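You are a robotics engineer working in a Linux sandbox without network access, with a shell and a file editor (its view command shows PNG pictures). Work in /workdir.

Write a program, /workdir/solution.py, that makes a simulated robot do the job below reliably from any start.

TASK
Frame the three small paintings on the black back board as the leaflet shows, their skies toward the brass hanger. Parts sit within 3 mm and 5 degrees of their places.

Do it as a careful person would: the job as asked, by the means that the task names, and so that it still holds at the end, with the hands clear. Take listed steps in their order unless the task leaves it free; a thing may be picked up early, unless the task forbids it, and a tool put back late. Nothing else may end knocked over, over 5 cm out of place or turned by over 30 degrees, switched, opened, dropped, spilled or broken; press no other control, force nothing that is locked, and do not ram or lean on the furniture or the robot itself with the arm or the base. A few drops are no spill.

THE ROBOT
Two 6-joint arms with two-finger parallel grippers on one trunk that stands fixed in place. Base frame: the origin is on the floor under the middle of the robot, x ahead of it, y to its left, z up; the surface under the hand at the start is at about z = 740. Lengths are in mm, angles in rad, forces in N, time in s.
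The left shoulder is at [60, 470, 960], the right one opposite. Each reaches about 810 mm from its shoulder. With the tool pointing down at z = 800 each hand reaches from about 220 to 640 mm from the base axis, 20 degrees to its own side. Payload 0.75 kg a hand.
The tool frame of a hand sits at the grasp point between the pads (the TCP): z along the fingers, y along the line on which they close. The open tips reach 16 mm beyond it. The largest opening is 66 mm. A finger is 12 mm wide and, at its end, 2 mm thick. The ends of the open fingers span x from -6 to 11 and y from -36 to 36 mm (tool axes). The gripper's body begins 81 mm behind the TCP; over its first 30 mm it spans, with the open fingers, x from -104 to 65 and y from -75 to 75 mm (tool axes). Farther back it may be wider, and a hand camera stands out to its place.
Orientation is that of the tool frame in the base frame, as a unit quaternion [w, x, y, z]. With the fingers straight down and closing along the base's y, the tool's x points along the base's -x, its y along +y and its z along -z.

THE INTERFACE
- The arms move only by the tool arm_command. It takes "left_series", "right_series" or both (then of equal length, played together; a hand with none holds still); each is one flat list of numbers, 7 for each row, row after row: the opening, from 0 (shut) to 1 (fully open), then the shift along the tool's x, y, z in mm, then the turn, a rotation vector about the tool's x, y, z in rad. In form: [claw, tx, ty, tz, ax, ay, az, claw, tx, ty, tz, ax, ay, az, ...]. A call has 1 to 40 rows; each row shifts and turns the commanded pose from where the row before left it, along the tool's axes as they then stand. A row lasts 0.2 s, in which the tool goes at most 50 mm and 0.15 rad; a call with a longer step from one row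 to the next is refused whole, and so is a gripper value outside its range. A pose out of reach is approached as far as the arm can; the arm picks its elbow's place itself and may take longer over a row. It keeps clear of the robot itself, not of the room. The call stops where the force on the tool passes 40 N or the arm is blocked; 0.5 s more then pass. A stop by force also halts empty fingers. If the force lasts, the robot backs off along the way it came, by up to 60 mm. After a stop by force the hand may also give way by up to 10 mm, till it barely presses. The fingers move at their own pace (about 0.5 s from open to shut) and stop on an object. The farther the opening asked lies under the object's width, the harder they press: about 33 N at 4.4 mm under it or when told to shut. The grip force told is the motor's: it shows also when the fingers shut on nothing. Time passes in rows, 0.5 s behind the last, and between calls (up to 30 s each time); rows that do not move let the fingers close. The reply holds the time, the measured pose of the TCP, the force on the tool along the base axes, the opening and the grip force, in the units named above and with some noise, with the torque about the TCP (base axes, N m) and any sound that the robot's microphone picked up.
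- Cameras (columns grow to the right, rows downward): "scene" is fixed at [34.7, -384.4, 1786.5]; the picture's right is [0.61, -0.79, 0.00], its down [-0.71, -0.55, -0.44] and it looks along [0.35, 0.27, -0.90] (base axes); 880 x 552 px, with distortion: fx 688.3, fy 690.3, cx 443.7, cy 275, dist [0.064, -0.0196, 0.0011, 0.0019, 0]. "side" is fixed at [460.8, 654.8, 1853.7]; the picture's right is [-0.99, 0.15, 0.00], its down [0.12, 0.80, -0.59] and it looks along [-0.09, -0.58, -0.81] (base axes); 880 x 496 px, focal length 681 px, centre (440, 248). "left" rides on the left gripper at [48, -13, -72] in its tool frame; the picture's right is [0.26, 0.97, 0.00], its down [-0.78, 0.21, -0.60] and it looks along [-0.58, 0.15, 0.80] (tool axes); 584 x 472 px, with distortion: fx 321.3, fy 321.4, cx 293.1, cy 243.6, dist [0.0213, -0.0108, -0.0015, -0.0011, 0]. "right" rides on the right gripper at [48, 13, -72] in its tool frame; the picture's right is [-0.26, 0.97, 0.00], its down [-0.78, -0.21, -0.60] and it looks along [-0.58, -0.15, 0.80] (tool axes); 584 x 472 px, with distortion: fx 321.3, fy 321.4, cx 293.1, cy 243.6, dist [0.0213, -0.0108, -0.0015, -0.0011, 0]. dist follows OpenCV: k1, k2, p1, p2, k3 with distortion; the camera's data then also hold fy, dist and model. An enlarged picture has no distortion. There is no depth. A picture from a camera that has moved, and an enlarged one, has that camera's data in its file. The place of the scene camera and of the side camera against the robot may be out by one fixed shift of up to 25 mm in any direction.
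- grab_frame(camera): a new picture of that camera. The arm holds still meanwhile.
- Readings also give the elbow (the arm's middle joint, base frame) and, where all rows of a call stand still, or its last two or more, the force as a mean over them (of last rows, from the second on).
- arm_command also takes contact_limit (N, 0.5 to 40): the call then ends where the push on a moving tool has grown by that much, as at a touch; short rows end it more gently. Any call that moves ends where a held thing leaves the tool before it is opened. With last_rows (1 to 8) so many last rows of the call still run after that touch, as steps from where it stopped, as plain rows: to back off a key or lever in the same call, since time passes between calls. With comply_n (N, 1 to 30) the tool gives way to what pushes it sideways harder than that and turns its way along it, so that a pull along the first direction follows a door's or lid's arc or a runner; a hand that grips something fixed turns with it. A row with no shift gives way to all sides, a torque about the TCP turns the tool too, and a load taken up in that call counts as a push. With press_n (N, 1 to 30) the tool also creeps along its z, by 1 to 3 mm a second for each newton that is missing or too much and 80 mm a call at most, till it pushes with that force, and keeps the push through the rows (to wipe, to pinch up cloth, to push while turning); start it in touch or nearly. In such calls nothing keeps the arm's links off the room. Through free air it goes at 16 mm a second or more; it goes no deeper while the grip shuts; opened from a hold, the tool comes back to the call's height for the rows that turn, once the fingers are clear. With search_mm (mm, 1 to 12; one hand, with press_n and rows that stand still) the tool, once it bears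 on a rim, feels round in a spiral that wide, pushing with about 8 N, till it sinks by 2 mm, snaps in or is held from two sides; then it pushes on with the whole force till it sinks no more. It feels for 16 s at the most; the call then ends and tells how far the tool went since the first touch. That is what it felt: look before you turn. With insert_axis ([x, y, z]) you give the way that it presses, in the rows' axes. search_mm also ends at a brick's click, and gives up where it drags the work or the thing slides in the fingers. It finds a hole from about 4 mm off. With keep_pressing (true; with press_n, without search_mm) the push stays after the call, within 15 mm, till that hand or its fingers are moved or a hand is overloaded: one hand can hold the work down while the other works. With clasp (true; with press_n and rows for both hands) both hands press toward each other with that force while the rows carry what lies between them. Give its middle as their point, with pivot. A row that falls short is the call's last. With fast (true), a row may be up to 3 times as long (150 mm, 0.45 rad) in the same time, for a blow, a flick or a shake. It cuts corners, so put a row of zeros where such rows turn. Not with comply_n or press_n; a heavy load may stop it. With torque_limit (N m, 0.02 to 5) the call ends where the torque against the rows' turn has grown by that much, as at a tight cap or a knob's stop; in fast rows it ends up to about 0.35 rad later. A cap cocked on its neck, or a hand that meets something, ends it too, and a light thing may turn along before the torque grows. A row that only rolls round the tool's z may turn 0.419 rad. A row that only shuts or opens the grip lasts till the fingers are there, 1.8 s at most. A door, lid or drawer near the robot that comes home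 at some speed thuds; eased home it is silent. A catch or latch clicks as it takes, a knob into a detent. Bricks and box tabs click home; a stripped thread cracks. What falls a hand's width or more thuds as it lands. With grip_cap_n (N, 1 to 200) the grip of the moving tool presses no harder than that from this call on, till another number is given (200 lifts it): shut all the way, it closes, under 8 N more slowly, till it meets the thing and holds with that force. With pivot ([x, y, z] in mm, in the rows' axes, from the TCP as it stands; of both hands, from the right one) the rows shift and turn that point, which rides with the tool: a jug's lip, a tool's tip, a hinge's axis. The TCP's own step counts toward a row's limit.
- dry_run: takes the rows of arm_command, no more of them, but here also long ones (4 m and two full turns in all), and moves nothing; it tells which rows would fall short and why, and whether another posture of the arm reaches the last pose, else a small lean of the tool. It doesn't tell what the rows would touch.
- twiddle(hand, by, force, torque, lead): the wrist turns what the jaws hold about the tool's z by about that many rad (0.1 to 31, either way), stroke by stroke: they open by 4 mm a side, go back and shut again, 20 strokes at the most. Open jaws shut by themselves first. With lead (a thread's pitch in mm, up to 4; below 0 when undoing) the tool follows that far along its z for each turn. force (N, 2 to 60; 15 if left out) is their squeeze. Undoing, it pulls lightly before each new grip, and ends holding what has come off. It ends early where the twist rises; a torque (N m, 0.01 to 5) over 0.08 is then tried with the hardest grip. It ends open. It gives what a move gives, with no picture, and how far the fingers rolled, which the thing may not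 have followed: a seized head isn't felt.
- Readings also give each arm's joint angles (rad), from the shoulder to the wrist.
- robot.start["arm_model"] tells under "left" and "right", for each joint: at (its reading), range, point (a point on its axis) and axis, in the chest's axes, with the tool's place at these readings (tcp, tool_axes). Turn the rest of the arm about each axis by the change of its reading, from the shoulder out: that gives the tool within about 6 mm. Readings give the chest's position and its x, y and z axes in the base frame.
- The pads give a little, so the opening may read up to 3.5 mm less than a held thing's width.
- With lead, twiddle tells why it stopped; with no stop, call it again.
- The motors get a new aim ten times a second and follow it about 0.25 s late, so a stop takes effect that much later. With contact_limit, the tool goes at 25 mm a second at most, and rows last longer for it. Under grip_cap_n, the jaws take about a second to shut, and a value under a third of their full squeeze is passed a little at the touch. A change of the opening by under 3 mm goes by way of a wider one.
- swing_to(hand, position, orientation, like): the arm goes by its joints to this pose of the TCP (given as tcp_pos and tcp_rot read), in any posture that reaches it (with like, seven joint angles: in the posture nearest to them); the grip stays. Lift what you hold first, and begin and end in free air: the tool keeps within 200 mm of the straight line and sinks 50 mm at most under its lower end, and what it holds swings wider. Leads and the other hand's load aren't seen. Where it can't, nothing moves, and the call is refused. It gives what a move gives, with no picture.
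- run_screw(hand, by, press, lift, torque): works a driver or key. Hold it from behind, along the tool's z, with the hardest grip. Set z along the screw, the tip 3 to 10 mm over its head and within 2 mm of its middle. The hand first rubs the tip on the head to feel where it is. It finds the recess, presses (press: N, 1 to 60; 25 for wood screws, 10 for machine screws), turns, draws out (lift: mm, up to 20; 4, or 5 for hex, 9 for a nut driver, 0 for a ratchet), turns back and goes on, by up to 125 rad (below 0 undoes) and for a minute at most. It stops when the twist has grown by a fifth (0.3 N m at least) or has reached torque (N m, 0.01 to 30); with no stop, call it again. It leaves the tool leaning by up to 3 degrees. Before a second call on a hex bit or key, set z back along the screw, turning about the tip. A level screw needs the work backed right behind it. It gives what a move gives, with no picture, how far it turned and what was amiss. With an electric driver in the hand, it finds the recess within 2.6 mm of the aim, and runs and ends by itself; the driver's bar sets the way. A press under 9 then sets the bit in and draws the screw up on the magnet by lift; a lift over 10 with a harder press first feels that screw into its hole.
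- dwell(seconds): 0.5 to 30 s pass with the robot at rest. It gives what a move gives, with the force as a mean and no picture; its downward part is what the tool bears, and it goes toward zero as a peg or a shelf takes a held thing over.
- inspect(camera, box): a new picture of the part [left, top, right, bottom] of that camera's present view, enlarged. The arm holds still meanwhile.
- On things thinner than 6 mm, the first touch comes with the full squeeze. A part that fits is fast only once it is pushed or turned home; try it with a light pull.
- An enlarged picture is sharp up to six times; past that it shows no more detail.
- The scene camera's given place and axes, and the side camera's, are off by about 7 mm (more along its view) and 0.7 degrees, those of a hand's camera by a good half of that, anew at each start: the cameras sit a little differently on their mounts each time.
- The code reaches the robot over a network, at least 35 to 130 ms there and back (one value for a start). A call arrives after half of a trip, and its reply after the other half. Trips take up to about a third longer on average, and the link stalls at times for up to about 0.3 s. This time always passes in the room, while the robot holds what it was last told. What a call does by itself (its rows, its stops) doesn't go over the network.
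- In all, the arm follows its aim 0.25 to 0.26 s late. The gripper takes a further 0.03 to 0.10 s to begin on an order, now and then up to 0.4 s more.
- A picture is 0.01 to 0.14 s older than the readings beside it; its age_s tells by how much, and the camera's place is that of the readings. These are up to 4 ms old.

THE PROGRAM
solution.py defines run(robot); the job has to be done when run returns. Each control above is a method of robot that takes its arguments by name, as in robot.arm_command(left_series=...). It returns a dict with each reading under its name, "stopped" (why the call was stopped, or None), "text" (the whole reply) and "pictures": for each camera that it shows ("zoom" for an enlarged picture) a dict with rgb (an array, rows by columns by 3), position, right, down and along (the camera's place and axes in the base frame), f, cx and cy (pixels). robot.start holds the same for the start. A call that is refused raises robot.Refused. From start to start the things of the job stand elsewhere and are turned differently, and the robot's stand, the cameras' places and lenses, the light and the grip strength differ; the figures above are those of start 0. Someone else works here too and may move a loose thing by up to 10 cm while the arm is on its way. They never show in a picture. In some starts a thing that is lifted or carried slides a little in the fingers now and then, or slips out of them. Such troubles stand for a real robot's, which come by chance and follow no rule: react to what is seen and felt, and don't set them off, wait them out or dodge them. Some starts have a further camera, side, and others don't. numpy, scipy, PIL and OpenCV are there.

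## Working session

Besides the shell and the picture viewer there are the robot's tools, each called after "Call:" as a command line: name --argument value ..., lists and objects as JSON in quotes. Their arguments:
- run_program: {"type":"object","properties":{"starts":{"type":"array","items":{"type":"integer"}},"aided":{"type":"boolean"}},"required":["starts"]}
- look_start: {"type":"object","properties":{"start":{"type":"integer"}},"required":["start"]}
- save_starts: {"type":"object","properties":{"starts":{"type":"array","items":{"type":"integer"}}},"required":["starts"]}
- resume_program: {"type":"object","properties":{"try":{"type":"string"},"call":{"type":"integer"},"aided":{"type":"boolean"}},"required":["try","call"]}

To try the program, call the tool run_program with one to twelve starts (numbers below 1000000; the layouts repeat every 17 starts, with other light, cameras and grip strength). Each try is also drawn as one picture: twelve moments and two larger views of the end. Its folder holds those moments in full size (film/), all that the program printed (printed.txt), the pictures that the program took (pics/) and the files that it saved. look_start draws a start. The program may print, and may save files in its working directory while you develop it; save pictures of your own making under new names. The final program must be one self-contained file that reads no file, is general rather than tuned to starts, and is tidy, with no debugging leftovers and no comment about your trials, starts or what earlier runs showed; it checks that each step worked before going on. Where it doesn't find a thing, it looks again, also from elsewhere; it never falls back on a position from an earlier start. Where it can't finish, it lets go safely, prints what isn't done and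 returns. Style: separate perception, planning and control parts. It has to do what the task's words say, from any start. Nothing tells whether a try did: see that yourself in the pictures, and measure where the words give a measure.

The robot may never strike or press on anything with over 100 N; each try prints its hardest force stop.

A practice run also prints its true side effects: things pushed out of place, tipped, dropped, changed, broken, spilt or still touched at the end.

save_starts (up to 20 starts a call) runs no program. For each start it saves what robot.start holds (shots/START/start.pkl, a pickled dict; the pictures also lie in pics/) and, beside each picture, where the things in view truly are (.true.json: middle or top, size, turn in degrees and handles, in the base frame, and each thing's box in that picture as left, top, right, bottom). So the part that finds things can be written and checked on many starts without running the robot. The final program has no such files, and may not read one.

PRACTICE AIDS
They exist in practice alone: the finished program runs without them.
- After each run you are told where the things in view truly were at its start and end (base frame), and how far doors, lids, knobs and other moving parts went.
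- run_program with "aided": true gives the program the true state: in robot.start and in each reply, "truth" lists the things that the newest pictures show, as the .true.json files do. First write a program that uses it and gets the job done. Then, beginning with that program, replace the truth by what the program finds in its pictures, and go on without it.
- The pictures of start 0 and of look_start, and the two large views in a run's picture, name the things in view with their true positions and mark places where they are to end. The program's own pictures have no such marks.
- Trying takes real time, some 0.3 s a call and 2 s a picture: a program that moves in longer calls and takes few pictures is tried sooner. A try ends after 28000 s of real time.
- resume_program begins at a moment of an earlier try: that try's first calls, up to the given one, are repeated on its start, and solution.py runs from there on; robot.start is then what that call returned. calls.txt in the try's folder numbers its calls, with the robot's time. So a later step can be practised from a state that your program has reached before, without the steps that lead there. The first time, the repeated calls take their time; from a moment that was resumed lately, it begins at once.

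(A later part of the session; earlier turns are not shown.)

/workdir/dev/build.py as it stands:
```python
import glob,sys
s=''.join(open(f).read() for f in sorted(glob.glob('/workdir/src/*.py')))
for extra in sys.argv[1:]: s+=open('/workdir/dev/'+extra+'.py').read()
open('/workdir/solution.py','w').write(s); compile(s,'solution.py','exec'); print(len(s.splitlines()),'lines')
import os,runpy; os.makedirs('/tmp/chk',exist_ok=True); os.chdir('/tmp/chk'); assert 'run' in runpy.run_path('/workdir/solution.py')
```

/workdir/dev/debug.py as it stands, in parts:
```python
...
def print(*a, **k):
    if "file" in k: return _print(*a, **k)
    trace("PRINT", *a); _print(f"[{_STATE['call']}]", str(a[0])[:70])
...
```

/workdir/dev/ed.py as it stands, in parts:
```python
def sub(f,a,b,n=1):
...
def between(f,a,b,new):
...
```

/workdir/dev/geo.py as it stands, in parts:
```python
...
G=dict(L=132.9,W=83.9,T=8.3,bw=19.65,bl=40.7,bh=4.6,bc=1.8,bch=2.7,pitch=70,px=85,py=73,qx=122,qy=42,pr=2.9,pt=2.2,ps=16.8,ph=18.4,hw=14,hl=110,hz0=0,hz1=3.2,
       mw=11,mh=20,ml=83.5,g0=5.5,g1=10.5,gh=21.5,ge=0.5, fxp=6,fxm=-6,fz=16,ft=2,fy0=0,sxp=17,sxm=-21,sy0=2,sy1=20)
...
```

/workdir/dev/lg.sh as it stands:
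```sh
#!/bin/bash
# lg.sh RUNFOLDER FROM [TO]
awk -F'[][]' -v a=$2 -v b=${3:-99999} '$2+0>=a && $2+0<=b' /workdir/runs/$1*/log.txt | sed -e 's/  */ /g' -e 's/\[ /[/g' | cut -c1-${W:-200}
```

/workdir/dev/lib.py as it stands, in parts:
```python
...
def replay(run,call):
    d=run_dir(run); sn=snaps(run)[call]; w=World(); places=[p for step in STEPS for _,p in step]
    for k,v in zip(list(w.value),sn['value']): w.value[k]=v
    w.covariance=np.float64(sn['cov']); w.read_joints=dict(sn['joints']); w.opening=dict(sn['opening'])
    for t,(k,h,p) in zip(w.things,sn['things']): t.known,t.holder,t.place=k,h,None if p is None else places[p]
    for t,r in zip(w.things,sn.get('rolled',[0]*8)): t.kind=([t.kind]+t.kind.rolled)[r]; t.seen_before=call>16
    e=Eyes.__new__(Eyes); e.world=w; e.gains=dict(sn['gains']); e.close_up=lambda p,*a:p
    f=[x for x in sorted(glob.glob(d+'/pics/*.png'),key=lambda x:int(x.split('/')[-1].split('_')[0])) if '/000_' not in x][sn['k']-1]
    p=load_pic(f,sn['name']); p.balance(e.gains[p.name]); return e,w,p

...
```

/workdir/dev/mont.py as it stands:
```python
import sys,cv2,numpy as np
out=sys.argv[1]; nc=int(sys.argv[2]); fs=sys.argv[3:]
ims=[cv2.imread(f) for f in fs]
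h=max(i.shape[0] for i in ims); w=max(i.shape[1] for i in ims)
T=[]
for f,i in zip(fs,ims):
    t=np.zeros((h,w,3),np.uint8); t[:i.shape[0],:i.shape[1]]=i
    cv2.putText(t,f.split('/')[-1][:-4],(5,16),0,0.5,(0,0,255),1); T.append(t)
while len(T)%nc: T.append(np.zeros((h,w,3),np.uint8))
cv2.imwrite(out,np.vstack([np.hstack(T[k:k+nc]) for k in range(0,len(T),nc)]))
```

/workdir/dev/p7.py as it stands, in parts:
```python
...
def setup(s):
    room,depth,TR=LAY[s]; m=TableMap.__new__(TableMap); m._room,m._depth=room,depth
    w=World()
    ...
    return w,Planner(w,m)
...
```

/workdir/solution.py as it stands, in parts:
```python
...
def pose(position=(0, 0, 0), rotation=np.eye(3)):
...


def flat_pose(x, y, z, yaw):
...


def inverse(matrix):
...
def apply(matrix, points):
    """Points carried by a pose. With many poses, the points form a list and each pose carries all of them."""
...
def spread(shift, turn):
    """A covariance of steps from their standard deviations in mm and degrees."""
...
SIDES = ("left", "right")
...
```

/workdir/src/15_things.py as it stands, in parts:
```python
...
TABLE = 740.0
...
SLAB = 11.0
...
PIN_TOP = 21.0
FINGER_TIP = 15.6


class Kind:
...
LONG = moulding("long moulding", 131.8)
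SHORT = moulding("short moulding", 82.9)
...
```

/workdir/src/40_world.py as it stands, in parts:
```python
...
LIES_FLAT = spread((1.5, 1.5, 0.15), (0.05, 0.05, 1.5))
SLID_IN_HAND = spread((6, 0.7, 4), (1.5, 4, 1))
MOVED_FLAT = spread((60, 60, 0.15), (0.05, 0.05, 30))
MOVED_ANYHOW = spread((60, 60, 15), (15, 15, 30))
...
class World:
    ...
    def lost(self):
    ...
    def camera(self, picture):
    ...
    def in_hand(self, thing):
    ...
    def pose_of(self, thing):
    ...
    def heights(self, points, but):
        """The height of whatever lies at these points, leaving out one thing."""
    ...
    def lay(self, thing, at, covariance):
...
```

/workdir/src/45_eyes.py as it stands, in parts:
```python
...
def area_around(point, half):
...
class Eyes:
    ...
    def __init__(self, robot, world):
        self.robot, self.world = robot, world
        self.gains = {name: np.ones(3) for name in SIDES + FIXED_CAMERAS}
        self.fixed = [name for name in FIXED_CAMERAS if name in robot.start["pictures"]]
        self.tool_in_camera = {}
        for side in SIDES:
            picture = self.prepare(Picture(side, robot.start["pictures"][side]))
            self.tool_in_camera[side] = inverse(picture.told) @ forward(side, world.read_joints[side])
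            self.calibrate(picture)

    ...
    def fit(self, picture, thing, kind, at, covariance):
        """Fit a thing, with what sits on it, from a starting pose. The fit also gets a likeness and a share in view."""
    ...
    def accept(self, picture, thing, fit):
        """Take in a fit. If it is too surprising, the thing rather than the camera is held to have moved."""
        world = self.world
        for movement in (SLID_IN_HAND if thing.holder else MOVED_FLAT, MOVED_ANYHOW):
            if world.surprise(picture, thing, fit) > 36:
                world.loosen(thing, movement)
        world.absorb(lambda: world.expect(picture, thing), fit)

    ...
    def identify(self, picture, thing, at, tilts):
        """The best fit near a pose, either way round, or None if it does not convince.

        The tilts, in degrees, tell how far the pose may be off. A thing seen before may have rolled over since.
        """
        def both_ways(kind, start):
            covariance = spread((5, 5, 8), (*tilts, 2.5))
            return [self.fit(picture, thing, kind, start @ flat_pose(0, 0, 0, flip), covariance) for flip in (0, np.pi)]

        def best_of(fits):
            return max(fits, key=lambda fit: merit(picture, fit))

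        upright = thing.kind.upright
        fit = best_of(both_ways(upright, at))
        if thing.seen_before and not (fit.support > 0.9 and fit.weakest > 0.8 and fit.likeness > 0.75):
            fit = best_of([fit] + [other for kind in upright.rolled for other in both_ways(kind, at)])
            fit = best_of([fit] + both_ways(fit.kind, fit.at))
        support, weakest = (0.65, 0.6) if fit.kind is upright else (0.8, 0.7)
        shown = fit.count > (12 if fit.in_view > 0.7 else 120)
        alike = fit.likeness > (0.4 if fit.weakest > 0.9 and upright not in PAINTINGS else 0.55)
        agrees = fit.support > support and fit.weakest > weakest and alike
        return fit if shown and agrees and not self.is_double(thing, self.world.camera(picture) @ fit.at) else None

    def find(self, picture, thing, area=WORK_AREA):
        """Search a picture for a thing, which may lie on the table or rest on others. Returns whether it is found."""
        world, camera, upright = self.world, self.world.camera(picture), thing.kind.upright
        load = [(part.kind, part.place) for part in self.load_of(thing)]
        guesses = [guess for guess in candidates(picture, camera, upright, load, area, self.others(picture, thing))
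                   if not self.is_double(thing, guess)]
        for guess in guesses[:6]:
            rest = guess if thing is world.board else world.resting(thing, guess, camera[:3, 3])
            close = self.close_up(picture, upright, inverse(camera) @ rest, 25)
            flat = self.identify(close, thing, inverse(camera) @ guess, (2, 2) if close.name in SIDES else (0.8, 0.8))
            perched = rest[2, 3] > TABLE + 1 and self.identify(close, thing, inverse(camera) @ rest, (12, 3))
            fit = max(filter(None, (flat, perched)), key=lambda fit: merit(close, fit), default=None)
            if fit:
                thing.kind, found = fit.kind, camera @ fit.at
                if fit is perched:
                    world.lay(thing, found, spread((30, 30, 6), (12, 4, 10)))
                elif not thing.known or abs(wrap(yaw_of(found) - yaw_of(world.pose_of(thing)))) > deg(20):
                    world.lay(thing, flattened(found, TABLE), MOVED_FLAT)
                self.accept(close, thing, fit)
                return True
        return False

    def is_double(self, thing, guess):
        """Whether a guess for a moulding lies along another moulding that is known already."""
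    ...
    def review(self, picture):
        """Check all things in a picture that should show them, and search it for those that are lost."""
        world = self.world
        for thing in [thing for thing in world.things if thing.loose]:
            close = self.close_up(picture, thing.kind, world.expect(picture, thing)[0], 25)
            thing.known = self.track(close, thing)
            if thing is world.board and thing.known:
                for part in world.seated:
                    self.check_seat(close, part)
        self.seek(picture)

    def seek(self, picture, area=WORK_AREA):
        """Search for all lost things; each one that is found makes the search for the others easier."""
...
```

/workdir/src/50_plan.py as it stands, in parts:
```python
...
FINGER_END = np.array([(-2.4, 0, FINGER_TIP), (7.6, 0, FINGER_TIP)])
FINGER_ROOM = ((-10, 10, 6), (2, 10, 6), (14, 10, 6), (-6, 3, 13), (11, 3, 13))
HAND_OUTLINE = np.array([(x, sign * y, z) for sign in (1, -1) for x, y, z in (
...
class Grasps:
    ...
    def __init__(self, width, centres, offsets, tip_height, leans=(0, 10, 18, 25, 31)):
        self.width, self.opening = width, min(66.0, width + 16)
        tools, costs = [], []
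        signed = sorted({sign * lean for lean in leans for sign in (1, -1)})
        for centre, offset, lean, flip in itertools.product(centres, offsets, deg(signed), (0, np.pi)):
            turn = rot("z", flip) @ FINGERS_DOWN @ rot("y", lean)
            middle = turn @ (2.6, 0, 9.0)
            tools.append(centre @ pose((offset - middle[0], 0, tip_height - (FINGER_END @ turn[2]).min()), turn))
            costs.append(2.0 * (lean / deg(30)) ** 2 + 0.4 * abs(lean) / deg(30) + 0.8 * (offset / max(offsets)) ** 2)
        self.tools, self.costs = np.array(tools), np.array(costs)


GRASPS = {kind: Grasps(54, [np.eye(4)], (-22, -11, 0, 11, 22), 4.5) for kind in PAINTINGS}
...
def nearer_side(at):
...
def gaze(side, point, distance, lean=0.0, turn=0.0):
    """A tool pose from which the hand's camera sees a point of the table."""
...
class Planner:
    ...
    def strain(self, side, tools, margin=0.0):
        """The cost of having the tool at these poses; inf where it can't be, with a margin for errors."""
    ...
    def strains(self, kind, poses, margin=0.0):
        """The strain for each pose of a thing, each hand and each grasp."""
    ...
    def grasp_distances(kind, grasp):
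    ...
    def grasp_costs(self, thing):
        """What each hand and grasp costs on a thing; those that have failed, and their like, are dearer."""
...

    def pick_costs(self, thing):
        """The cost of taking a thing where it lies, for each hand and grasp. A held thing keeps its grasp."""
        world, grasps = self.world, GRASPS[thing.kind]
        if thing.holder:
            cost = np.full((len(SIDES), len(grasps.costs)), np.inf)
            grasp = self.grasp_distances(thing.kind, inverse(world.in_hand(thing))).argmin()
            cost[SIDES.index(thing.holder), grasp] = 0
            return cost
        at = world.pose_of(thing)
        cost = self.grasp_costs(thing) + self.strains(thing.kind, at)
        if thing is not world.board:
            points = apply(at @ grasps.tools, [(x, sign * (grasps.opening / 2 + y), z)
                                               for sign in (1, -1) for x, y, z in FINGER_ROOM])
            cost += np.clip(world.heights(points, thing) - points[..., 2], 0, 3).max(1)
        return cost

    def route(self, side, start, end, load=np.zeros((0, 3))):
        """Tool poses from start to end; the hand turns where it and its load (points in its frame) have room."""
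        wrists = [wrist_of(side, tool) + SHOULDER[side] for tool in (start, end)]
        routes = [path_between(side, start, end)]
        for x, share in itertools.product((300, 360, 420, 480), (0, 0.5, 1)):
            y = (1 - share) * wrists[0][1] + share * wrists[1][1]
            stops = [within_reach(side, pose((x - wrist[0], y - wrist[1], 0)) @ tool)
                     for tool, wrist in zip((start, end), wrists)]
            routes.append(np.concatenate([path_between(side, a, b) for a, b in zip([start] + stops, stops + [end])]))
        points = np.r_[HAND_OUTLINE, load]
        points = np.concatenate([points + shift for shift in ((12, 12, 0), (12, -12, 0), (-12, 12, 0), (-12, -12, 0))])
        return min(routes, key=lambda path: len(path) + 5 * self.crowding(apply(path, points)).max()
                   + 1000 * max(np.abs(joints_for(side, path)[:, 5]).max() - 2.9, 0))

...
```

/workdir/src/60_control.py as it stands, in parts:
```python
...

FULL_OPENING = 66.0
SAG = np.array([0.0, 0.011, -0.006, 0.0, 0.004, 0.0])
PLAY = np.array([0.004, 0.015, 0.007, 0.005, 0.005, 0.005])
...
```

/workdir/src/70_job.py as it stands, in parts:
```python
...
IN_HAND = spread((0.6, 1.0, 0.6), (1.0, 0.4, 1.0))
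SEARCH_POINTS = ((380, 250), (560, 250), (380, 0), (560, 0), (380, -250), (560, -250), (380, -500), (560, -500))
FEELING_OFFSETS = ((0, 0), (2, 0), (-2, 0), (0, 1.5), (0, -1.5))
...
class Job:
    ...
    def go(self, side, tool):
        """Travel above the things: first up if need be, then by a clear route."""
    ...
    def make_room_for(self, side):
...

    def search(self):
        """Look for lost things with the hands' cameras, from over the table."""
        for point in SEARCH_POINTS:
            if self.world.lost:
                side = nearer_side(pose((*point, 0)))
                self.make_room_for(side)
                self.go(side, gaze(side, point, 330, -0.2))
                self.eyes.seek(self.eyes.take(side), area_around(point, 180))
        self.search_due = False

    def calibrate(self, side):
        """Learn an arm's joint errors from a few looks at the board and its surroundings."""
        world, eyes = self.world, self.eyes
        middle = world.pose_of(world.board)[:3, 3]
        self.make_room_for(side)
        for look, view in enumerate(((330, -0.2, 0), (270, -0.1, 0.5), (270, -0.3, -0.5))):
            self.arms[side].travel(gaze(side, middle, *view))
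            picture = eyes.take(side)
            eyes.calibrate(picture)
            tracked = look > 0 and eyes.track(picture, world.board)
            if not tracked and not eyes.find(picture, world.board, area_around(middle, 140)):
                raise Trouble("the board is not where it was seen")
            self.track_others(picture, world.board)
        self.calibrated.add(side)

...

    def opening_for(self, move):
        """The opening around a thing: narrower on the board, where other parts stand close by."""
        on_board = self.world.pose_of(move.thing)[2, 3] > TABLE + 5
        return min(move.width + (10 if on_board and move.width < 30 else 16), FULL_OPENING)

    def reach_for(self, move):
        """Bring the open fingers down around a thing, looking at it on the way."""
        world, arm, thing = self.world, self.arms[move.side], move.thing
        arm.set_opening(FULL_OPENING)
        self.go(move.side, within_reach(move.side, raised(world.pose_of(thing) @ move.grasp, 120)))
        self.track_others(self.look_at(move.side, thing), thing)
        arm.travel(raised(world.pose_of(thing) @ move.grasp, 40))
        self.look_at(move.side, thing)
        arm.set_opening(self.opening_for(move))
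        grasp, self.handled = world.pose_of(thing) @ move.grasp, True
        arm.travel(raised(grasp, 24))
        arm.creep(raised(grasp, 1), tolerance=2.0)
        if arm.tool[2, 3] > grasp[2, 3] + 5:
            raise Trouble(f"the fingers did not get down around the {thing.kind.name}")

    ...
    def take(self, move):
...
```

```bash
cd /workdir; W=220 dev/lg.sh 038_start86 353 376 | grep -vE "  mv "; echo; W=330 dev/lg.sh 038_start86 577 640 | grep -vE "  mv " | head -40;  python3 dev/mont.py /tmp/m.png 2 runs/038_start86/fit_{372,376,379,484}.jpg 2>&1 || ls runs/038_start86 | grep fit_3
```

```text
[353] fit right back sup 0.98 wk 0.97 n 283 lk 0.86 v 0.56 d [0.13 0.65 -0.69 -0.07 0.07 -0.05]
[353] surprise 2 sd [0.56 0.43 0.14 0.04 0.04 0.08] err [1.6 0.6 0. 0. 0. 0.1]
[353] fit right fores sup 0.97 wk 0.96 n 67 lk 0.83 v 0.95 d [0.23 -0.27 -0.49 0.18 0.02 -0.02]
[353] SEAT right forest painting True shift 0.3
[353] MOVE long moulding right lean -10 off 1 cost 3.5 place
[355] mv r n36 to [590. -446. 881.] miss [-5.2 0. -3.4] dq [-728 -79 89 4 -170 1734] e [-1. -3.5 16.5 4.5 2.6 -2.7]
[356] fit right long sup 1.00 wk 1.00 n 66 lk 0.83 v 0.64 d [-0.17 -1.09 0.97 -0.16 0.02 0.02]
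[356] surprise 2 sd [0.68 0.53 0.15 0.05 0.05 0.09] err [3.3 2.8 0. -0. 0. -0.1]
[357] mv r n4 to [589. -446. 801.] miss [-1.5 1.1 -1. ] dq [0 123 59 -5 -197 2] e [1.1 -1.8 6.9 3.6 -3.3 6.5]
[358] fit right long sup 1.00 wk 1.00 n 89 lk 0.76 v 0.67 d [-0.14 -0.42 1.2 -0.15 0.21 -0.07]
[358] surprise 3 sd [0.65 0.51 0.15 0.05 0.05 0.08] err [3.2 2.8 0.1 -0. 0. -0.1]
[359] mv r n2 to [589. -446. 785.] miss [-0.4 1.4 -0.8] dq [-2 28 -1 -4 -30 -7] e [2. 0. 3.5 2.8 -4.7 5.8]
[370] creep True 11 z 762.0 -0.4,1.4,22.2/6 -1.1,1.3,18.2/1 -0.3,-0.0,16.0/-0 -0.4,-1.6,14.0/1 -0.4,-1.7,11.6/1 0.9,-1.3,8.9/4 1.9,-0.5,8.1/3 3.1,-0.4,6.7/4 1.1,0.9,4.1/3 -0.0,0.9,2.5/3 0.1,1.0,1.3/2 0.2,1.1,-1.3/2
[372] fit right long * sup 0.63 wk 0.64 n 33 lk 0.65 v 0.54 d [0.13 0.52 0.45 2.34 -0.35 0.07]
[372] fit right long * sup 0.63 wk 0.64 n 31 lk 0.67 v 0.54 d [0.2 0.51 0.79 2.34 -0.19 0.01]
[372] fit right long * sup 0.68 wk 0.68 n 83 lk 0.66 v 0.54 d [0.21 0.3 3.71 -1.57 4.35 -0.77]
[372] surprise 6 sd [0.59 0.24 0.52 0.32 0.29 0.28] err [3.2 2.1 0.3 2.2 -0.3 -0.1]
[373] mv r n3 to [589. -444. 815.] miss [2.8 1.7 -0.6] dq [17 -99 -22 -52 127 42] e [-0.1 7.5 -11.6 10. -0.2 -3.7]
[374] mv r n16 to [504. -77. 815.] miss [3.1 -1.3 -0.1] dq [661 212 -409 44 195 -260] e [-0.7 12.4 -24.6 -14.5 19.1 -2.9]
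[375] mv r n2 to [504. -77. 841.] miss [1.1 -1.3 -1.2] dq [1 -45 -2 15 40 3] e [0.2 -1.4 7.2 -10.2 -9.1 -2.1]
[376] fit right back sup 0.94 wk 0.89 n 116 lk 0.83 v 0.23 d [1.2 -0.13 -0.57 -0.28 -0.37 -0.19]
[376] surprise 5 sd [0.46 0.42 0.14 0.04 0.04 0.07] err [1.3 0.8 0. -0. 0. 0.1]
[376] fit right long * sup 0.88 wk 0.88 n 130 lk 0.76 v 0.53 d [0.2 0.09 0.49 -2.12 0.13 -0.06]
[376] surprise 37 sd [2.6 0.16 0.37 0.25 0.37 0.14] err [5.2 0. 1.4 -3.1 0.3 0.4]

[577] fit right long sup 0.12 wk 0.13 n 12 lk 0.21 v 0.91 d [-1.96 2.88 -3.81 -0.8 1.65 -4.48]
[577] fit right long sup 0.22 wk 0.09 n 21 lk 0.20 v 0.87 d [-0.89 0.3 3.05 1.53 -1.1 -4.45]
[577] fit right long @0 sup 0.18 wk 0.20 n 18 lk 0.21 v 0.90 d [-3.32 1.37 -1.12 -1.48 1.42 -4.53]
[577] fit right long @0 sup 0.16 wk 0.18 n 11 lk 0.21 v 0.89 d [1.42 -0.58 -3.13 0.61 -1.28 -4.73]
[577] fit right long @1 sup 0.18 wk 0.20 n 13 lk 0.27 v 0.86 d [-0.01 -0.7 4.29 0.27 0.73 -4.02]
[577] fit right long @1 sup 0.27 wk 0.23 n 24 lk 0.32 v 0.82 d [0.16 3.7 12.37 0.31 -0.04 -4.74]
[577] fit right long @2 sup 0.18 wk 0.19 n 16 lk 0.32 v 0.91 d [-1.2 2.43 -3.9 -2. 1.47 -4.38]
[577] fit right long @2 sup 0.26 wk 0.09 n 24 lk 0.30 v 0.88 d [-0.95 -0.88 -1.29 -0.07 -1.27 -4.62]
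[577] fit right long @1 sup 0.25 wk 0.22 n 22 lk 0.32 v 0.80 d [0.02 1.05 4.14 -0.16 0.15 -0.48]
[577] fit right long @1 sup 0.20 wk 0.21 n 14 lk 0.26 v 0.80 d [-0.02 -0.94 3.85 0.22 -0.13 -0.5 ]
[577] fit right long sup 0.43 wk 0.17 n 20 lk 0.39 v 0.32 d [-0.24 9.35 13.18 -0.16 -0.35 0.98]
[577] fit right long sup 0.39 wk 0.11 n 19 lk 0.37 v 0.32 d [0.25 -9.36 13.21 0.16 0.36 1. ]
[577] fit right long @0 sup 0.37 wk 0.11 n 17 lk 0.45 v 0.32 d [-0.24 8.57 12.11 -0.13 -0.38 1.07]
[577] fit right long @0 sup 0.48 wk 0.12 n 18 lk 0.40 v 0.32 d [0.24 -8.56 12.09 0.13 0.37 1.05]
[577] fit right long @1 sup 0.21 wk 0.20 n 7 lk 0.37 v 0.36 d [-0.33 6.83 10.09 -0.2 -0.29 0.97]
[577] fit right long @1 sup 0.41 wk 0.18 n 18 lk 0.42 v 0.32 d [0.22 -8.51 11.99 0.13 0.34 0.96]
[577] fit right long @2 sup 0.42 wk 0.17 n 18 lk 0.53 v 0.33 d [-0.25 8.87 12.52 -0.14 -0.38 1.06]
[577] fit right long @2 sup 0.00 wk 0.04 n 0 lk 0.36 v 0.32 d [0.19 -9.11 12.73 0.17 0.26 0.74]
[577] fit right long @2 sup 0.40 wk 0.17 n 17 lk 0.53 v 0.33 d [-0. 0.06 0.09 -0. -0.03 0.08]
[577] fit right long @2 sup 0.00 wk 0.04 n 0 lk 0.36 v 0.32 d [-0. -0.49 0.68 -0.01 -0. -0. ]
[577] fit right long sup 0.20 wk 0.09 n 19 lk 0.25 v 0.99 d [-1.49 -4.21 18.43 0.85 1.63 1.71]
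[577] fit right long sup 0.29 wk 0.28 n 27 lk 0.17 v 0.99 d [-4.24 9.05 9.12 -3.85 0.04 2.57]
[577] fit right long @0 sup 0.39 wk 0.14 n 25 lk 0.26 v 0.99 d [-1. -5.49 12.94 0.7 1.24 1.98]
[577] fit right long @0 sup 0.21 wk 0.14 n 19 lk 0.23 v 0.99 d [-0.51 6.48 11.1 -2.83 -1.02 2.01]
[577] fit right long @1 sup 0.31 wk 0.31 n 28 lk 0.27 v 0.99 d [1.35 -8.45 7.37 1.44 0.21 2.25]
[577] fit right long @1 sup 0.22 wk 0.21 n 16 lk 0.17 v 0.99 d [-1.72 8.55 7.32 -1.17 -0.29 2.25]
[577] fit right long @2 sup 0.38 wk 0.29 n 30 lk 0.32 v 0.98 d [-2.12 -4.02 18.26 -0.05 1.56 1.82]
[577] fit right long @2 sup 0.32 wk 0.12 n 28 lk 0.25 v 0.98 d [-5.47 7.76 10.43 -6.39 0.14 2.56]
[577] fit right long @1 sup 0.31 wk 0.31 n 28 lk 0.28 v 0.99 d [-0.59 -0.16 -0.45 0.44 -0.04 0.02]
[577] fit right long @1 sup 0.21 wk 0.20 n 17 lk 0.17 v 0.99 d [-0.03 -0.23 -0.32 -0.98 -0.04 -0.06]
[577] MOVE long moulding right lean 0 off 19 cost 3.2 place
[578] mv r n28 to [550. -265. 880.] miss [0.5 0.3 -0.6] dq [497 658 -773 -18 305 2396] e [-0.2 8.4 -13.2 1.2 11.6 0.8]
[579] fit right long sup 0.92 wk 0.92 n 56 lk 0.78 v 0.76 d [-0.3 -0.1 0.54 -0.33 0.16 0.16]
[579] surprise 1 sd [0.47 0.43 0.15 0.05 0.05 0.1 ] err [2.4 -0.7 0. -0. -0. -0.1]
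[579] fit right short sup 0.99 wk 0.99 n 78 lk 0.80 v 0.86 d [-0.35 -0.01 0.32 -0.4 -0.3 -0.04]
[579] surprise 2 sd [0.41 0.4 0.15 0.05 0.05 0.08] err [1.9 0.9 0.1 -0. 0. -0.1]
[580] mv r n4 to [550. -265. 800.] miss [0.4 -1. -0.5] dq [-1 98 94 -2 -201 -3] e [-0.6 4.3 -6.5 -4.1 7.4 -5. ]
[581] fit right long sup 0.81 wk 0.82 n 59 lk 0.82 v 0.75 d [-0.21 0.36 -0.03 0.19 0.43 0.16]
[581] surprise 2 sd [0.47 0.42 0.14 0.05 0.05 0.09] err [2.4 -0.8 -0. -0. -0. -0.1]
[582] mv r n2 to [550. -265. 784.] miss [-0.5 -0.8 -1. ] dq [0 24 8 4 -37 5] e [-0.8 0.9 1.9 -0.8 -0.3 -0.7]
```

```bash
cd /workdir; cat > dev/u2.py <<'EOF'
import re,glob,numpy as np,collections
acc=[];rej=[]
for f in sorted(glob.glob('/workdir/runs/0[23]*/log.txt')):
    if int(f.split('/')[-2][:3])<26: continue
    L=open(f).read().splitlines(); by=collections.defaultdict(list); ok=set()
    for l in L:
        m=re.match(r'\[(\d+)\]\s+fit (scene|side) (long|short)\s+(@\d)?\s*sup ([\d.]+) wk ([\d.]+) n (\d+) lk (-?[\d.]+) v ([\d.]+)',l)
        if m: by[int(m[1])].append((float(m[5]),float(m[6]),int(m[7]),float(m[8]),float(m[9]),m[2],m[3],m[4]))
        m=re.match(r'\[(\d+)\]\s+(surprise|SEAT)',l)
        if m: ok.add(int(m[1]))
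    for c,v in by.items():
        b=max(v,key=lambda t:t[0]*t[1]); (acc if c in ok else rej).append(b+(f.split('/')[-2],c))
print(len(acc),len(rej))
print('accepted, lowest likeness'); [print(a) for a in sorted(acc,key=lambda t:t[3])[:12]]
print('rejected, best edges'); [print(a) for a in sorted(rej,key=lambda t:-t[0]*t[1])[:25]]
EOF
python3 dev/u2.py
```

```text
574 97
accepted, lowest likeness
(0.57, 0.15, 116, 0.32, 1.0, 'scene', 'short', None, '031_start75', 993)
(0.66, 0.09, 118, 0.39, 1.0, 'scene', 'short', None, '031_start75', 835)
(0.66, 0.12, 119, 0.39, 1.0, 'scene', 'short', None, '031_start75', 930)
(0.68, 0.2, 121, 0.4, 1.0, 'scene', 'short', None, '031_start75', 733)
(0.56, 0.09, 96, 0.45, 1.0, 'scene', 'short', None, '027_start43', 70)
(0.87, 0.87, 150, 0.46, 1.0, 'scene', 'short', None, '031_start75', 649)
(1.0, 1.0, 118, 0.48, 1.0, 'scene', 'long', None, '038_start86', 302)
(0.75, 0.75, 161, 0.52, 1.0, 'scene', 'short', None, '031_start75', 690)
(0.98, 0.98, 240, 0.54, 1.0, 'scene', 'long', None, '030_start61', 195)
(0.98, 0.98, 239, 0.54, 1.0, 'scene', 'long', None, '030_start61', 263)
(0.55, 0.16, 95, 0.57, 1.0, 'scene', 'short', None, '027_start46', 69)
(0.56, 0.19, 113, 0.6, 1.0, 'scene', 'short', None, '035_start27', 496)
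rejected, best edges
(1.0, 1.0, 143, 0.87, 1.0, 'scene', 'long', None, '031_start76', 10)
(0.98, 0.98, 241, 0.54, 1.0, 'scene', 'long', None, '030_start61', 9)
(0.98, 0.98, 240, 0.54, 1.0, 'scene', 'long', None, '030_start61', 11)
(0.98, 0.98, 240, 0.54, 1.0, 'scene', 'long', None, '030_start61', 21)
(1.0, 0.94, 308, 0.37, 1.0, 'scene', 'long', None, '038_start86', 11)
(1.0, 0.94, 306, 0.37, 1.0, 'scene', 'long', None, '038_start86', 22)
(0.99, 0.91, 306, 0.37, 1.0, 'scene', 'long', None, '038_start86', 9)
(0.99, 0.9, 307, 0.38, 1.0, 'scene', 'long', None, '038_start86', 547)
(0.99, 0.9, 306, 0.37, 1.0, 'scene', 'long', None, '038_start86', 649)
(0.75, 0.75, 227, 0.85, 1.0, 'side', 'long', None, '038_start86', 30)
(0.95, 0.56, 214, 0.39, 1.0, 'scene', 'short', None, '038_start86', 19)
(0.92, 0.57, 188, 0.5, 1.0, 'scene', 'short', None, '030_start61', 18)
(0.92, 0.56, 190, 0.48, 1.0, 'scene', 'short', None, '030_start61', 19)
(0.95, 0.53, 212, 0.39, 1.0, 'scene', 'short', None, '038_start86', 17)
(0.94, 0.47, 211, 0.27, 1.0, 'scene', 'short', None, '038_start86', 20)
(0.68, 0.54, 126, 0.7, 1.0, 'scene', 'short', None, '030_start56', 582)
(0.63, 0.51, 37, 0.53, 0.8, 'side', 'long', '@2', '038_start86', 554)
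(0.81, 0.38, 85, 0.66, 1.0, 'side', 'long', None, '038_start86', 31)
(0.87, 0.34, 261, 0.5, 1.0, 'scene', 'long', None, '038_start86', 247)
(0.87, 0.34, 261, 0.5, 1.0, 'scene', 'long', None, '038_start86', 253)
(0.49, 0.49, 123, 0.84, 1.0, 'side', 'short', None, '030_start56', 592)
(0.67, 0.32, 45, 0.35, 0.9, 'side', 'long', '@2', '038_start86', 657)
(0.58, 0.35, 71, -0.01, 0.9, 'side', 'long', None, '038_start86', 555)
(0.53, 0.32, 35, 0.51, 0.89, 'side', 'long', '@2', '038_start86', 656)
(0.74, 0.19, 146, -0.12, 0.91, 'side', 'long', '@2', '038_start86', 661)
```

```bash
cd /workdir/dev; PYTHONPATH=. python3 - <<'EOF'
from ed import *
# --- perception: edges alone may convince for a moulding; near misses become hints
between('45_eyes.py','''        support, weakest = (0.65, 0.6) if fit.kind is upright else (0.8, 0.7)''','''    def find(self''','''        found = self.world.camera(picture) @ fit.at
        if self.is_double(thing, found):
            return None
        if convinces(fit):
            return fit
        if fit.support > 0.7 and fit.count > 20:
            self.hints.append(found[:2, 3])
        return None

''')
sub('45_eyes.py','''        The tilts, in degrees, tell how far the pose may be off. A thing seen before may have rolled over since.
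''','''        The tilts, in degrees, tell how far the pose may be off. A thing seen before may have rolled over since.
        A fit that only nearly convinces is kept as a hint of where to look more closely.
''')
sub('45_eyes.py','''        self.tool_in_camera = {}
''','''        self.tool_in_camera, self.hints = {}, []
''')
sub('45_eyes.py','''        """Check all things in a picture that should show them, and search it for those that are lost."""
        world = self.world
''','''        """Check all things in a picture that should show them, and search it for those that are lost."""
        world, self.hints = self.world, []
''')
s=open('/workdir/src/35_search.py').read()
s+='''

def convinces(fit):
    """Whether a fit proves that the thing is there. Glare takes a moulding's colours, but not its outline."""
    support, weakest = (0.65, 0.6) if fit.kind is fit.kind.upright else (0.8, 0.7)
    outlined = fit.kind.upright in (LONG, SHORT) and min(fit.support, fit.weakest) > 0.85
    shown = fit.count > (12 if fit.in_view > 0.7 else 120)
    return shown and fit.support > support and fit.weakest > weakest and fit.likeness > (0.25 if outlined else 0.55)
'''
open('/workdir/src/35_search.py','w').write(s)
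# --- a small settling in the fingers is tried before a slide
sub('40_world.py','SLID_IN_HAND = ','SETTLED_IN_HAND = spread((0.5, 0.5, 1), (2, 0.5, 0.5))\nSLID_IN_HAND = ')
sub('45_eyes.py','for movement in (SLID_IN_HAND if thing.holder else MOVED_FLAT, MOVED_ANYHOW):','for movement in (SETTLED_IN_HAND, SLID_IN_HAND, MOVED_ANYHOW) if thing.holder else (MOVED_FLAT, MOVED_ANYHOW):')
# --- planning: the way down between neighbours
sub('50_plan.py','FINGER_ROOM = ((-10, 10, 6), (2, 10, 6), (14, 10, 6), (-6, 3, 13), (11, 3, 13))',
'''FINGER_FLANK = ((-10, 10, 6), (2, 10, 6), (14, 10, 6), (2, 14, -6))
FINGER_EDGE = ((-6, 3, 13), (11, 3, 13))''')
sub('50_plan.py','self.width, self.opening = width, min(66.0, width + 16)','self.width, self.tip_height = width, tip_height')
between('50_plan.py','    def pick_costs(self, thing):','    def route(self','''    def opening_around(self, thing, width):
        """The opening around a thing: narrower on the board, where other parts stand close by."""
        on_board = self.world.pose_of(thing)[2, 3] > TABLE + 5
        return min(width + (10 if on_board and width < 30 else 16), FULL_OPENING)

    def squeezed_in(self, thing, tools):
        """Grasps shifted aside or up so that the open fingers get down between the neighbours, and what that costs.

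        A finger's slanted flank just pushes a neighbour away, but its end would come to rest on it.
        """
        if thing is self.world.board:
            return tools, np.zeros(len(tools))
        grasps = GRASPS[thing.kind]
        half = self.opening_around(thing, grasps.width) / 2
        shifts = np.array([(0, share * (half - grasps.width / 2 - 3), z)
                           for z in (0, SLAB + 1.5 - grasps.tip_height) for share in (0, 0.5, -0.5, 1, -1)])
        shifted, costs = pose(shifts)[:, None] @ tools, np.abs(shifts[:, None]) @ (0, 0.15, 0.35)
        for outline, weight in ((FINGER_FLANK, 0.8), (FINGER_EDGE, 1.6)):
            points = apply(self.world.pose_of(thing) @ shifted,
                           [(x, sign * (half + y), z) for sign in (1, -1) for x, y, z in outline])
            costs = costs + weight * np.clip(self.world.heights(points, thing) - points[..., 2], 0, 3).max(-1)
        return shifted[costs.argmin(0), np.arange(len(tools))], costs.min(0)

    def pick_costs(self, thing):
        """The cost of taking a thing where it lies, for each hand and grasp. A held thing keeps its grasp."""
        world, grasps = self.world, GRASPS[thing.kind]
        if thing.holder:
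            cost = np.full((len(SIDES), len(grasps.costs)), np.inf)
            grasp = self.grasp_distances(thing.kind, inverse(world.in_hand(thing))).argmin()
            cost[SIDES.index(thing.holder), grasp] = 0
            return cost
        cost = self.grasp_costs(thing) + self.strains(thing.kind, world.pose_of(thing))
        return cost + self.squeezed_in(thing, grasps.tools)[1]

    def view_of(self, side, point):
        """A tool pose from which a hand sees a point of the table with its surroundings, or None."""
        views = np.array([gaze(side, point, 330, lean) for lean in (-0.2, 0.1, 0.4)])
        return next(iter(views[self.strain(side, views) < np.inf]), None)

''')
sub('60_control.py','FULL_OPENING = 66.0\n','')
sub('10_shapes.py' if 'FINGER_TIP = ' in open('/workdir/src/10_shapes.py').read() else '15_things.py','FINGER_TIP = 15.6\n','FINGER_TIP = 15.6\nFULL_OPENING = 66.0\n')
# --- the job
between('70_job.py','    def opening_for(self, move):','    def reach_for','''    def opening_for(self, move):
        return self.planner.opening_around(move.thing, move.width)

''')
sub('70_job.py','grasp, self.handled = world.pose_of(thing) @ move.grasp, True','grasp, self.handled = world.pose_of(thing) @ self.planner.squeezed_in(thing, move.grasp[None])[0][0], True')
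between('70_job.py','    def search(self):','    def calibrate','''    def search(self):
        """Look for lost things with the hands' cameras: where a picture gave a hint of one, and all over the table."""
        eyes, points, visited = self.eyes, list(SEARCH_POINTS), []
        while self.world.lost and (points or eyes.hints) and len(visited) < 2 * len(SEARCH_POINTS):
            point = np.array((eyes.hints or points).pop(0))
            side = nearer_side(pose((*point, 0)))
            view = self.planner.view_of(side, point)
            if view is not None and all(np.linalg.norm(point - other) > 40 for other in visited):
                visited.append(point)
                self.make_room_for(side)
                self.go(side, view)
                eyes.seek(eyes.take(side), area_around(point, 180))
        self.search_due = False

''')
sub('70_job.py','SEARCH_POINTS = ((380, 250), (560, 250), (380, 0), (560, 0), (380, -250), (560, -250), (380, -500), (560, -500))','SEARCH_POINTS = [(x, y) for y in (250, 0, -250, -500) for x in (340, 560)]')
EOF
sed -i "s/e.world=w; e.gains=dict(sn\['gains'\])/e.world=w; e.hints=[]; e.gains=dict(sn['gains'])/" lib.py
cat > u3.py <<'EOF'
from p7 import *
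for s in range(17,34):
    w,p=setup(s); out=[]
    for pt in SEARCH_POINTS+[(240,-470),(240,-60),(230,300),(760,200),(600,-600)]:
        side=nearer_side(pose((*pt,0))); v=p.view_of(side,pt)
        out.append('--' if v is None else '%.0f'%np.degrees(np.arccos(-v[2,2])))
    print(s,' '.join(out))
w,p=setup(29); b=w.pose_of(w.board); part=w.parts[3]
for gap in (1,3,5,8,12,20):
    w.lay(part,b@flat_pose(0,-(84+11+gap),0,0),LIES_FLAT); G=GRASPS[LONG]; t0=time.time(); T,c=p.squeezed_in(part,G.tools); i=(c+G.costs).argmin()
    print(gap,c[i].round(2),(T[i]-G.tools[i])[:3,3],'%.3fs'%(time.time()-t0))
EOF
python3 u3.py; cd ..; python3 dev/build.py; awk 'length>120' solution.py
```

```text
17 11 11 11 11 11 11 11 11 6 11 6 11 11
18 11 11 11 11 11 11 11 11 6 11 6 11 11
19 11 11 11 11 11 11 11 11 6 11 6 11 11
20 11 11 11 11 11 11 11 11 6 11 6 11 11
21 11 11 11 11 11 11 11 11 6 11 6 11 11
22 11 11 11 11 11 11 11 11 6 11 6 11 11
23 11 11 11 11 11 11 11 11 6 11 6 11 11
24 11 11 11 11 11 11 11 11 6 11 6 11 11
25 11 11 11 11 11 11 11 11 6 11 6 11 11
26 11 11 11 11 11 11 11 11 6 11 6 11 11
27 11 11 11 11 11 11 11 11 6 11 6 11 11
28 11 11 11 11 11 11 11 11 6 11 6 11 11
29 11 11 11 11 11 11 11 11 6 11 6 11 11
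30 11 11 11 11 11 11 11 11 6 11 6 11 11
31 11 11 11 11 11 11 11 11 6 11 6 11 11
32 11 11 11 11 11 11 11 11 6 11 6 11 11
33 11 11 11 11 11 11 11 11 6 11 6 11 11
1 2.8 [0. 0. 8.] 0.031s
3 2.8 [0. 0. 8.] 0.028s
5 2.8 [0. 0. 8.] 0.027s
8 0.75 [ 0. -5.  0.] 0.027s
12 0.0 [0. 0. 0.] 0.027s
20 0.0 [0. 0. 0.] 0.027s
2158 lines
```

```bash
cd /workdir; ls; ls dev; wc -l solution.py src/* dev/src/* 2>/dev/null
```

```text
__pycache__
dev
pics
runs
shots
solution.py
src
start0
tab.py
v
a.txt
b.txt
base0.py
build.py
data.py
debug.py
e1.py
e2.py
e3.py
e4.py
ed.py
edge.py
exp1.py
final_v1.py
g0.py
g1.py
g10.py
g2.pkl
g2.py
g3.py
g4.pkl
g4.py
g5.py
g6.pkl
g6.py
g7.pkl
g7.py
g8.py
g9.py
geo.py
judge.py
k0.py
k1.py
lay.pkl
lg.sh
lib.py
mont.py
p0.py
p1.py
p10.py
p11.py
p2.py
p3.pkl
p3.py
p4.py
p5.py
p6.py
p7.py
p8.py
p9.py
r1.py
reach0.py
s1.py
s2.py
s3.py
t1.py
t2.py
t3.py
t4.py
t5.py
t6.py
t7.py
t8.py
t9.py
tumble.py
u1.py
u2.py
u3.py
util.py
  2158 solution.py
   100 src/00_head.py
    50 src/10_shapes.py
   110 src/15_things.py
    65 src/20_kin.py
   273 src/30_edges.py
   137 src/35_search.py
    52 src/37_table.py
   171 src/40_world.py
   234 src/45_eyes.py
   461 src/50_plan.py
   133 src/60_control.py
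   372 src/70_job.py
  4316 total
```

```bash
cd /workdir/dev; cat p7.py; time python3 p7.py $(seq 17 33) 2>&1 | tail -60
```

```text
from lib import *
LAY=pickle.load(open('lay.pkl','rb'))
def setup(s):
    room,depth,TR=LAY[s]; m=TableMap.__new__(TableMap); m._room,m._depth=room,depth
    w=World()
    for n,T in TR: w.lay([t for t in w.things if t.kind.name==n and not t.known][0],T,LIES_FLAT)
    return w,Planner(w,m)
def desc(mv):
    g=mv.grasp; lean=np.degrees(np.arcsin(g[2,0]))
    return '%s%s%+.0f'%(mv.thing.kind.name[:2],mv.side[0].upper(),lean)+('' if mv.spot is None else '->(%.0f,%.0f,%.0f)'%(*mv.spot[:2,3],np.degrees(yaw_of(mv.spot))))
if __name__=='__main__':
  for s in map(int,sys.argv[1:]):
    w,p=setup(s); t0=time.time(); b=w.pose_of(w.board); line='%d (%.0f,%.0f,%.0f): '%(s,*b[:2,3],np.degrees(yaw_of(b)))
    for i in range(20):
        if not p.open_places(): break
        mv=p.next_move()
        if mv is None: line+=' STUCK'; break
        line+=' '+('PULL' if mv.width==0 else '')+desc(mv)
        if mv.place is not None: mv.thing.place=mv.place
        else: w.lay(mv.thing,mv.spot,LIES_FLAT)
    print(line,'%.0fs'%(time.time()-t0),flush=True)
17 (421,-138,-70):  foL+0->(365,40,23) foR+10 laL+0->(365,40,-158) laR+10 fiL+18->(365,40,-158) fiR+10 loR+0 loR+0 shR+0 shR+0 16s
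18 (497,-87,-5):  baR+0->(460,-40,60) fiL+10 laL-18 foL+18->(315,140,90) foR+25 loR+0 loR-10 shR+0 shR+0->(315,40,-90) shL-10 12s
19 (435,-130,-90):  laR+0 fiL+0->(265,40,90) fiR+0 foL+0->(290,40,45) foR+0 loR+0 loR+0 shR+0 PULLshR-20->(514,-171,101) shR+10 7s
20 (515,6,-172):  loL+0->(315,240,-90) baL+12->(400,0,180) fiL+0 laL-10 foL+18 loL+0 loR+0 shR+0 shR+25 15s
21 (519,-79,-112):  loR+0->(340,-385,-90) baR+0->(360,-80,-90) foL+0 laL+18 fiL+10->(315,140,-90) fiR+25 loR+0 loR+0 shR+0 shR+10 16s
22 (544,-167,22):  baR+0->(460,-200,0) laL+0->(390,90,-158) laR+18 foL+10->(390,90,23) foR+18 fiL+18->(390,90,23) fiR+18 loR+0 loR+18 shR+0 shR+10 14s
23 (509,-47,-85):  baR+12->(480,20,-105) foL-10 laL+10 fiL+25 loL+0 loR+18 shR+0 shR+0->(340,15,68) shL+0 9s
24 (528,-23,-97):  loR+0->(290,-310,90) baR+12->(440,0,-120) foL-10 laL-10 fiL+18 loR-10 loR+10 shR+0 shR-10->(340,90,68) shL+0 20s
25 (515,-70,-85):  loR+0->(290,-260,-90) baR+0->(400,-20,180) fiL+0 laL+10 foL+18 loR+0 loR-10 shR+0 shR-18 23s
26 (479,-100,-97):  loR+0->(290,-260,-67) baR+0->(380,0,0) foL+0 laL+0 fiL-10 loR+0 loR+0->(340,-460,135) loR-18 shR+0 shR+18 30s
27 (499,-87,-86):  baR+0->(460,-100,-90) laL+0->(315,140,90) laR+25 foL+0->(465,140,-135) foL+25 PULLfiL-30->(597,234,24) fiL+10->(390,115,45) fiR+25 loR+0 loR+10 shR+0 shR+18 25s
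28 (506,-137,15):  baR+0->(460,-180,-15) laL+0->(390,15,-90) laR+10 foL+0->(390,15,-90) foR+10 PULLfiL-15->(497,144,-150) fiL+0->(390,15,90) fiR+10 loR+0 loR+0 shR+0 shR+0 26s
29 (467,2,5):  loR+0->(265,-210,-90) baR+0->(440,0,45) fiL-10 laL-10 foL+18 loR-10 loR+18 shR+0 shR-10->(290,65,68) shL-10 33s
30 (521,-10,-178):  laL+0->(340,290,0) baL+12->(400,100,105) laL+0 fiL+0 foL+10 loL-10 loR+10 shR+10 shR+0->(340,-110,-67) shL-18 24s
31 (576,-31,-8):  shR-10->(615,-460,23) baR+22->(520,-220,-15) laL+10->(465,15,90) laR+18 PULLfiL-22->(586,339,112) fiL+10->(465,15,90) fiR+18 PULLfoL-28->(558,242,66) foL+10->(465,40,68) foR+18 loR+0 loR+0 shR+0 shR+10 26s
32 (479,-41,-75):  loR+0->(565,-310,-113) baR-12->(400,-40,0) foL-10 laL+10 fiL+25 loR+0 loR+10 shR+0 shR+18 22s
33 (462,-90,-75):  baR+0->(440,20,-120) foL+0 laL+10 fiL+10 loR-10 loR+10 shR+0 shR+0->(265,-35,90) shL+0 19s
real	5m37.052s
user	5m21.626s
sys	0m7.561s
```

```bash
cd /workdir; python3 dev/build.py debug; wc -l solution.py; cat dev/judge.py; cat dev/lg.sh
```

```text
2260 lines
2260 solution.py
"""judge.py < text : checks the 'truly, at the end' lines pasted on stdin."""
import re, sys, numpy as np
for line in sys.stdin:
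    if "at the end" not in line: continue
    T = [(n.strip(), np.array(eval(p)), float(a)) for n, p, a in re.findall(r"[:;] ([a-z ]+) middle (\[[^]]*\]), turned (-?[\d.]+)", line)]
    _, b, ya = T[0]; c, s = np.cos(np.radians(ya)), np.sin(np.radians(ya)); R = np.array([[c, -s], [s, c]]); o = b[:2] - R @ (0, 13)
    print("; ".join(f"{n.split()[0]} {(R.T @ (p[:2] - o)).round().astype(int)} z{p[2]:.0f} {(a - ya + 180) % 360 - 180:.0f}" for n, p, a in T[1:8]))
#!/bin/bash
# lg.sh RUNFOLDER FROM [TO]
awk -F'[][]' -v a=$2 -v b=${3:-99999} '$2+0>=a && $2+0<=b' /workdir/runs/$1*/log.txt | sed -e 's/  */ /g' -e 's/\[ /[/g' | cut -c1-${W:-200}
```

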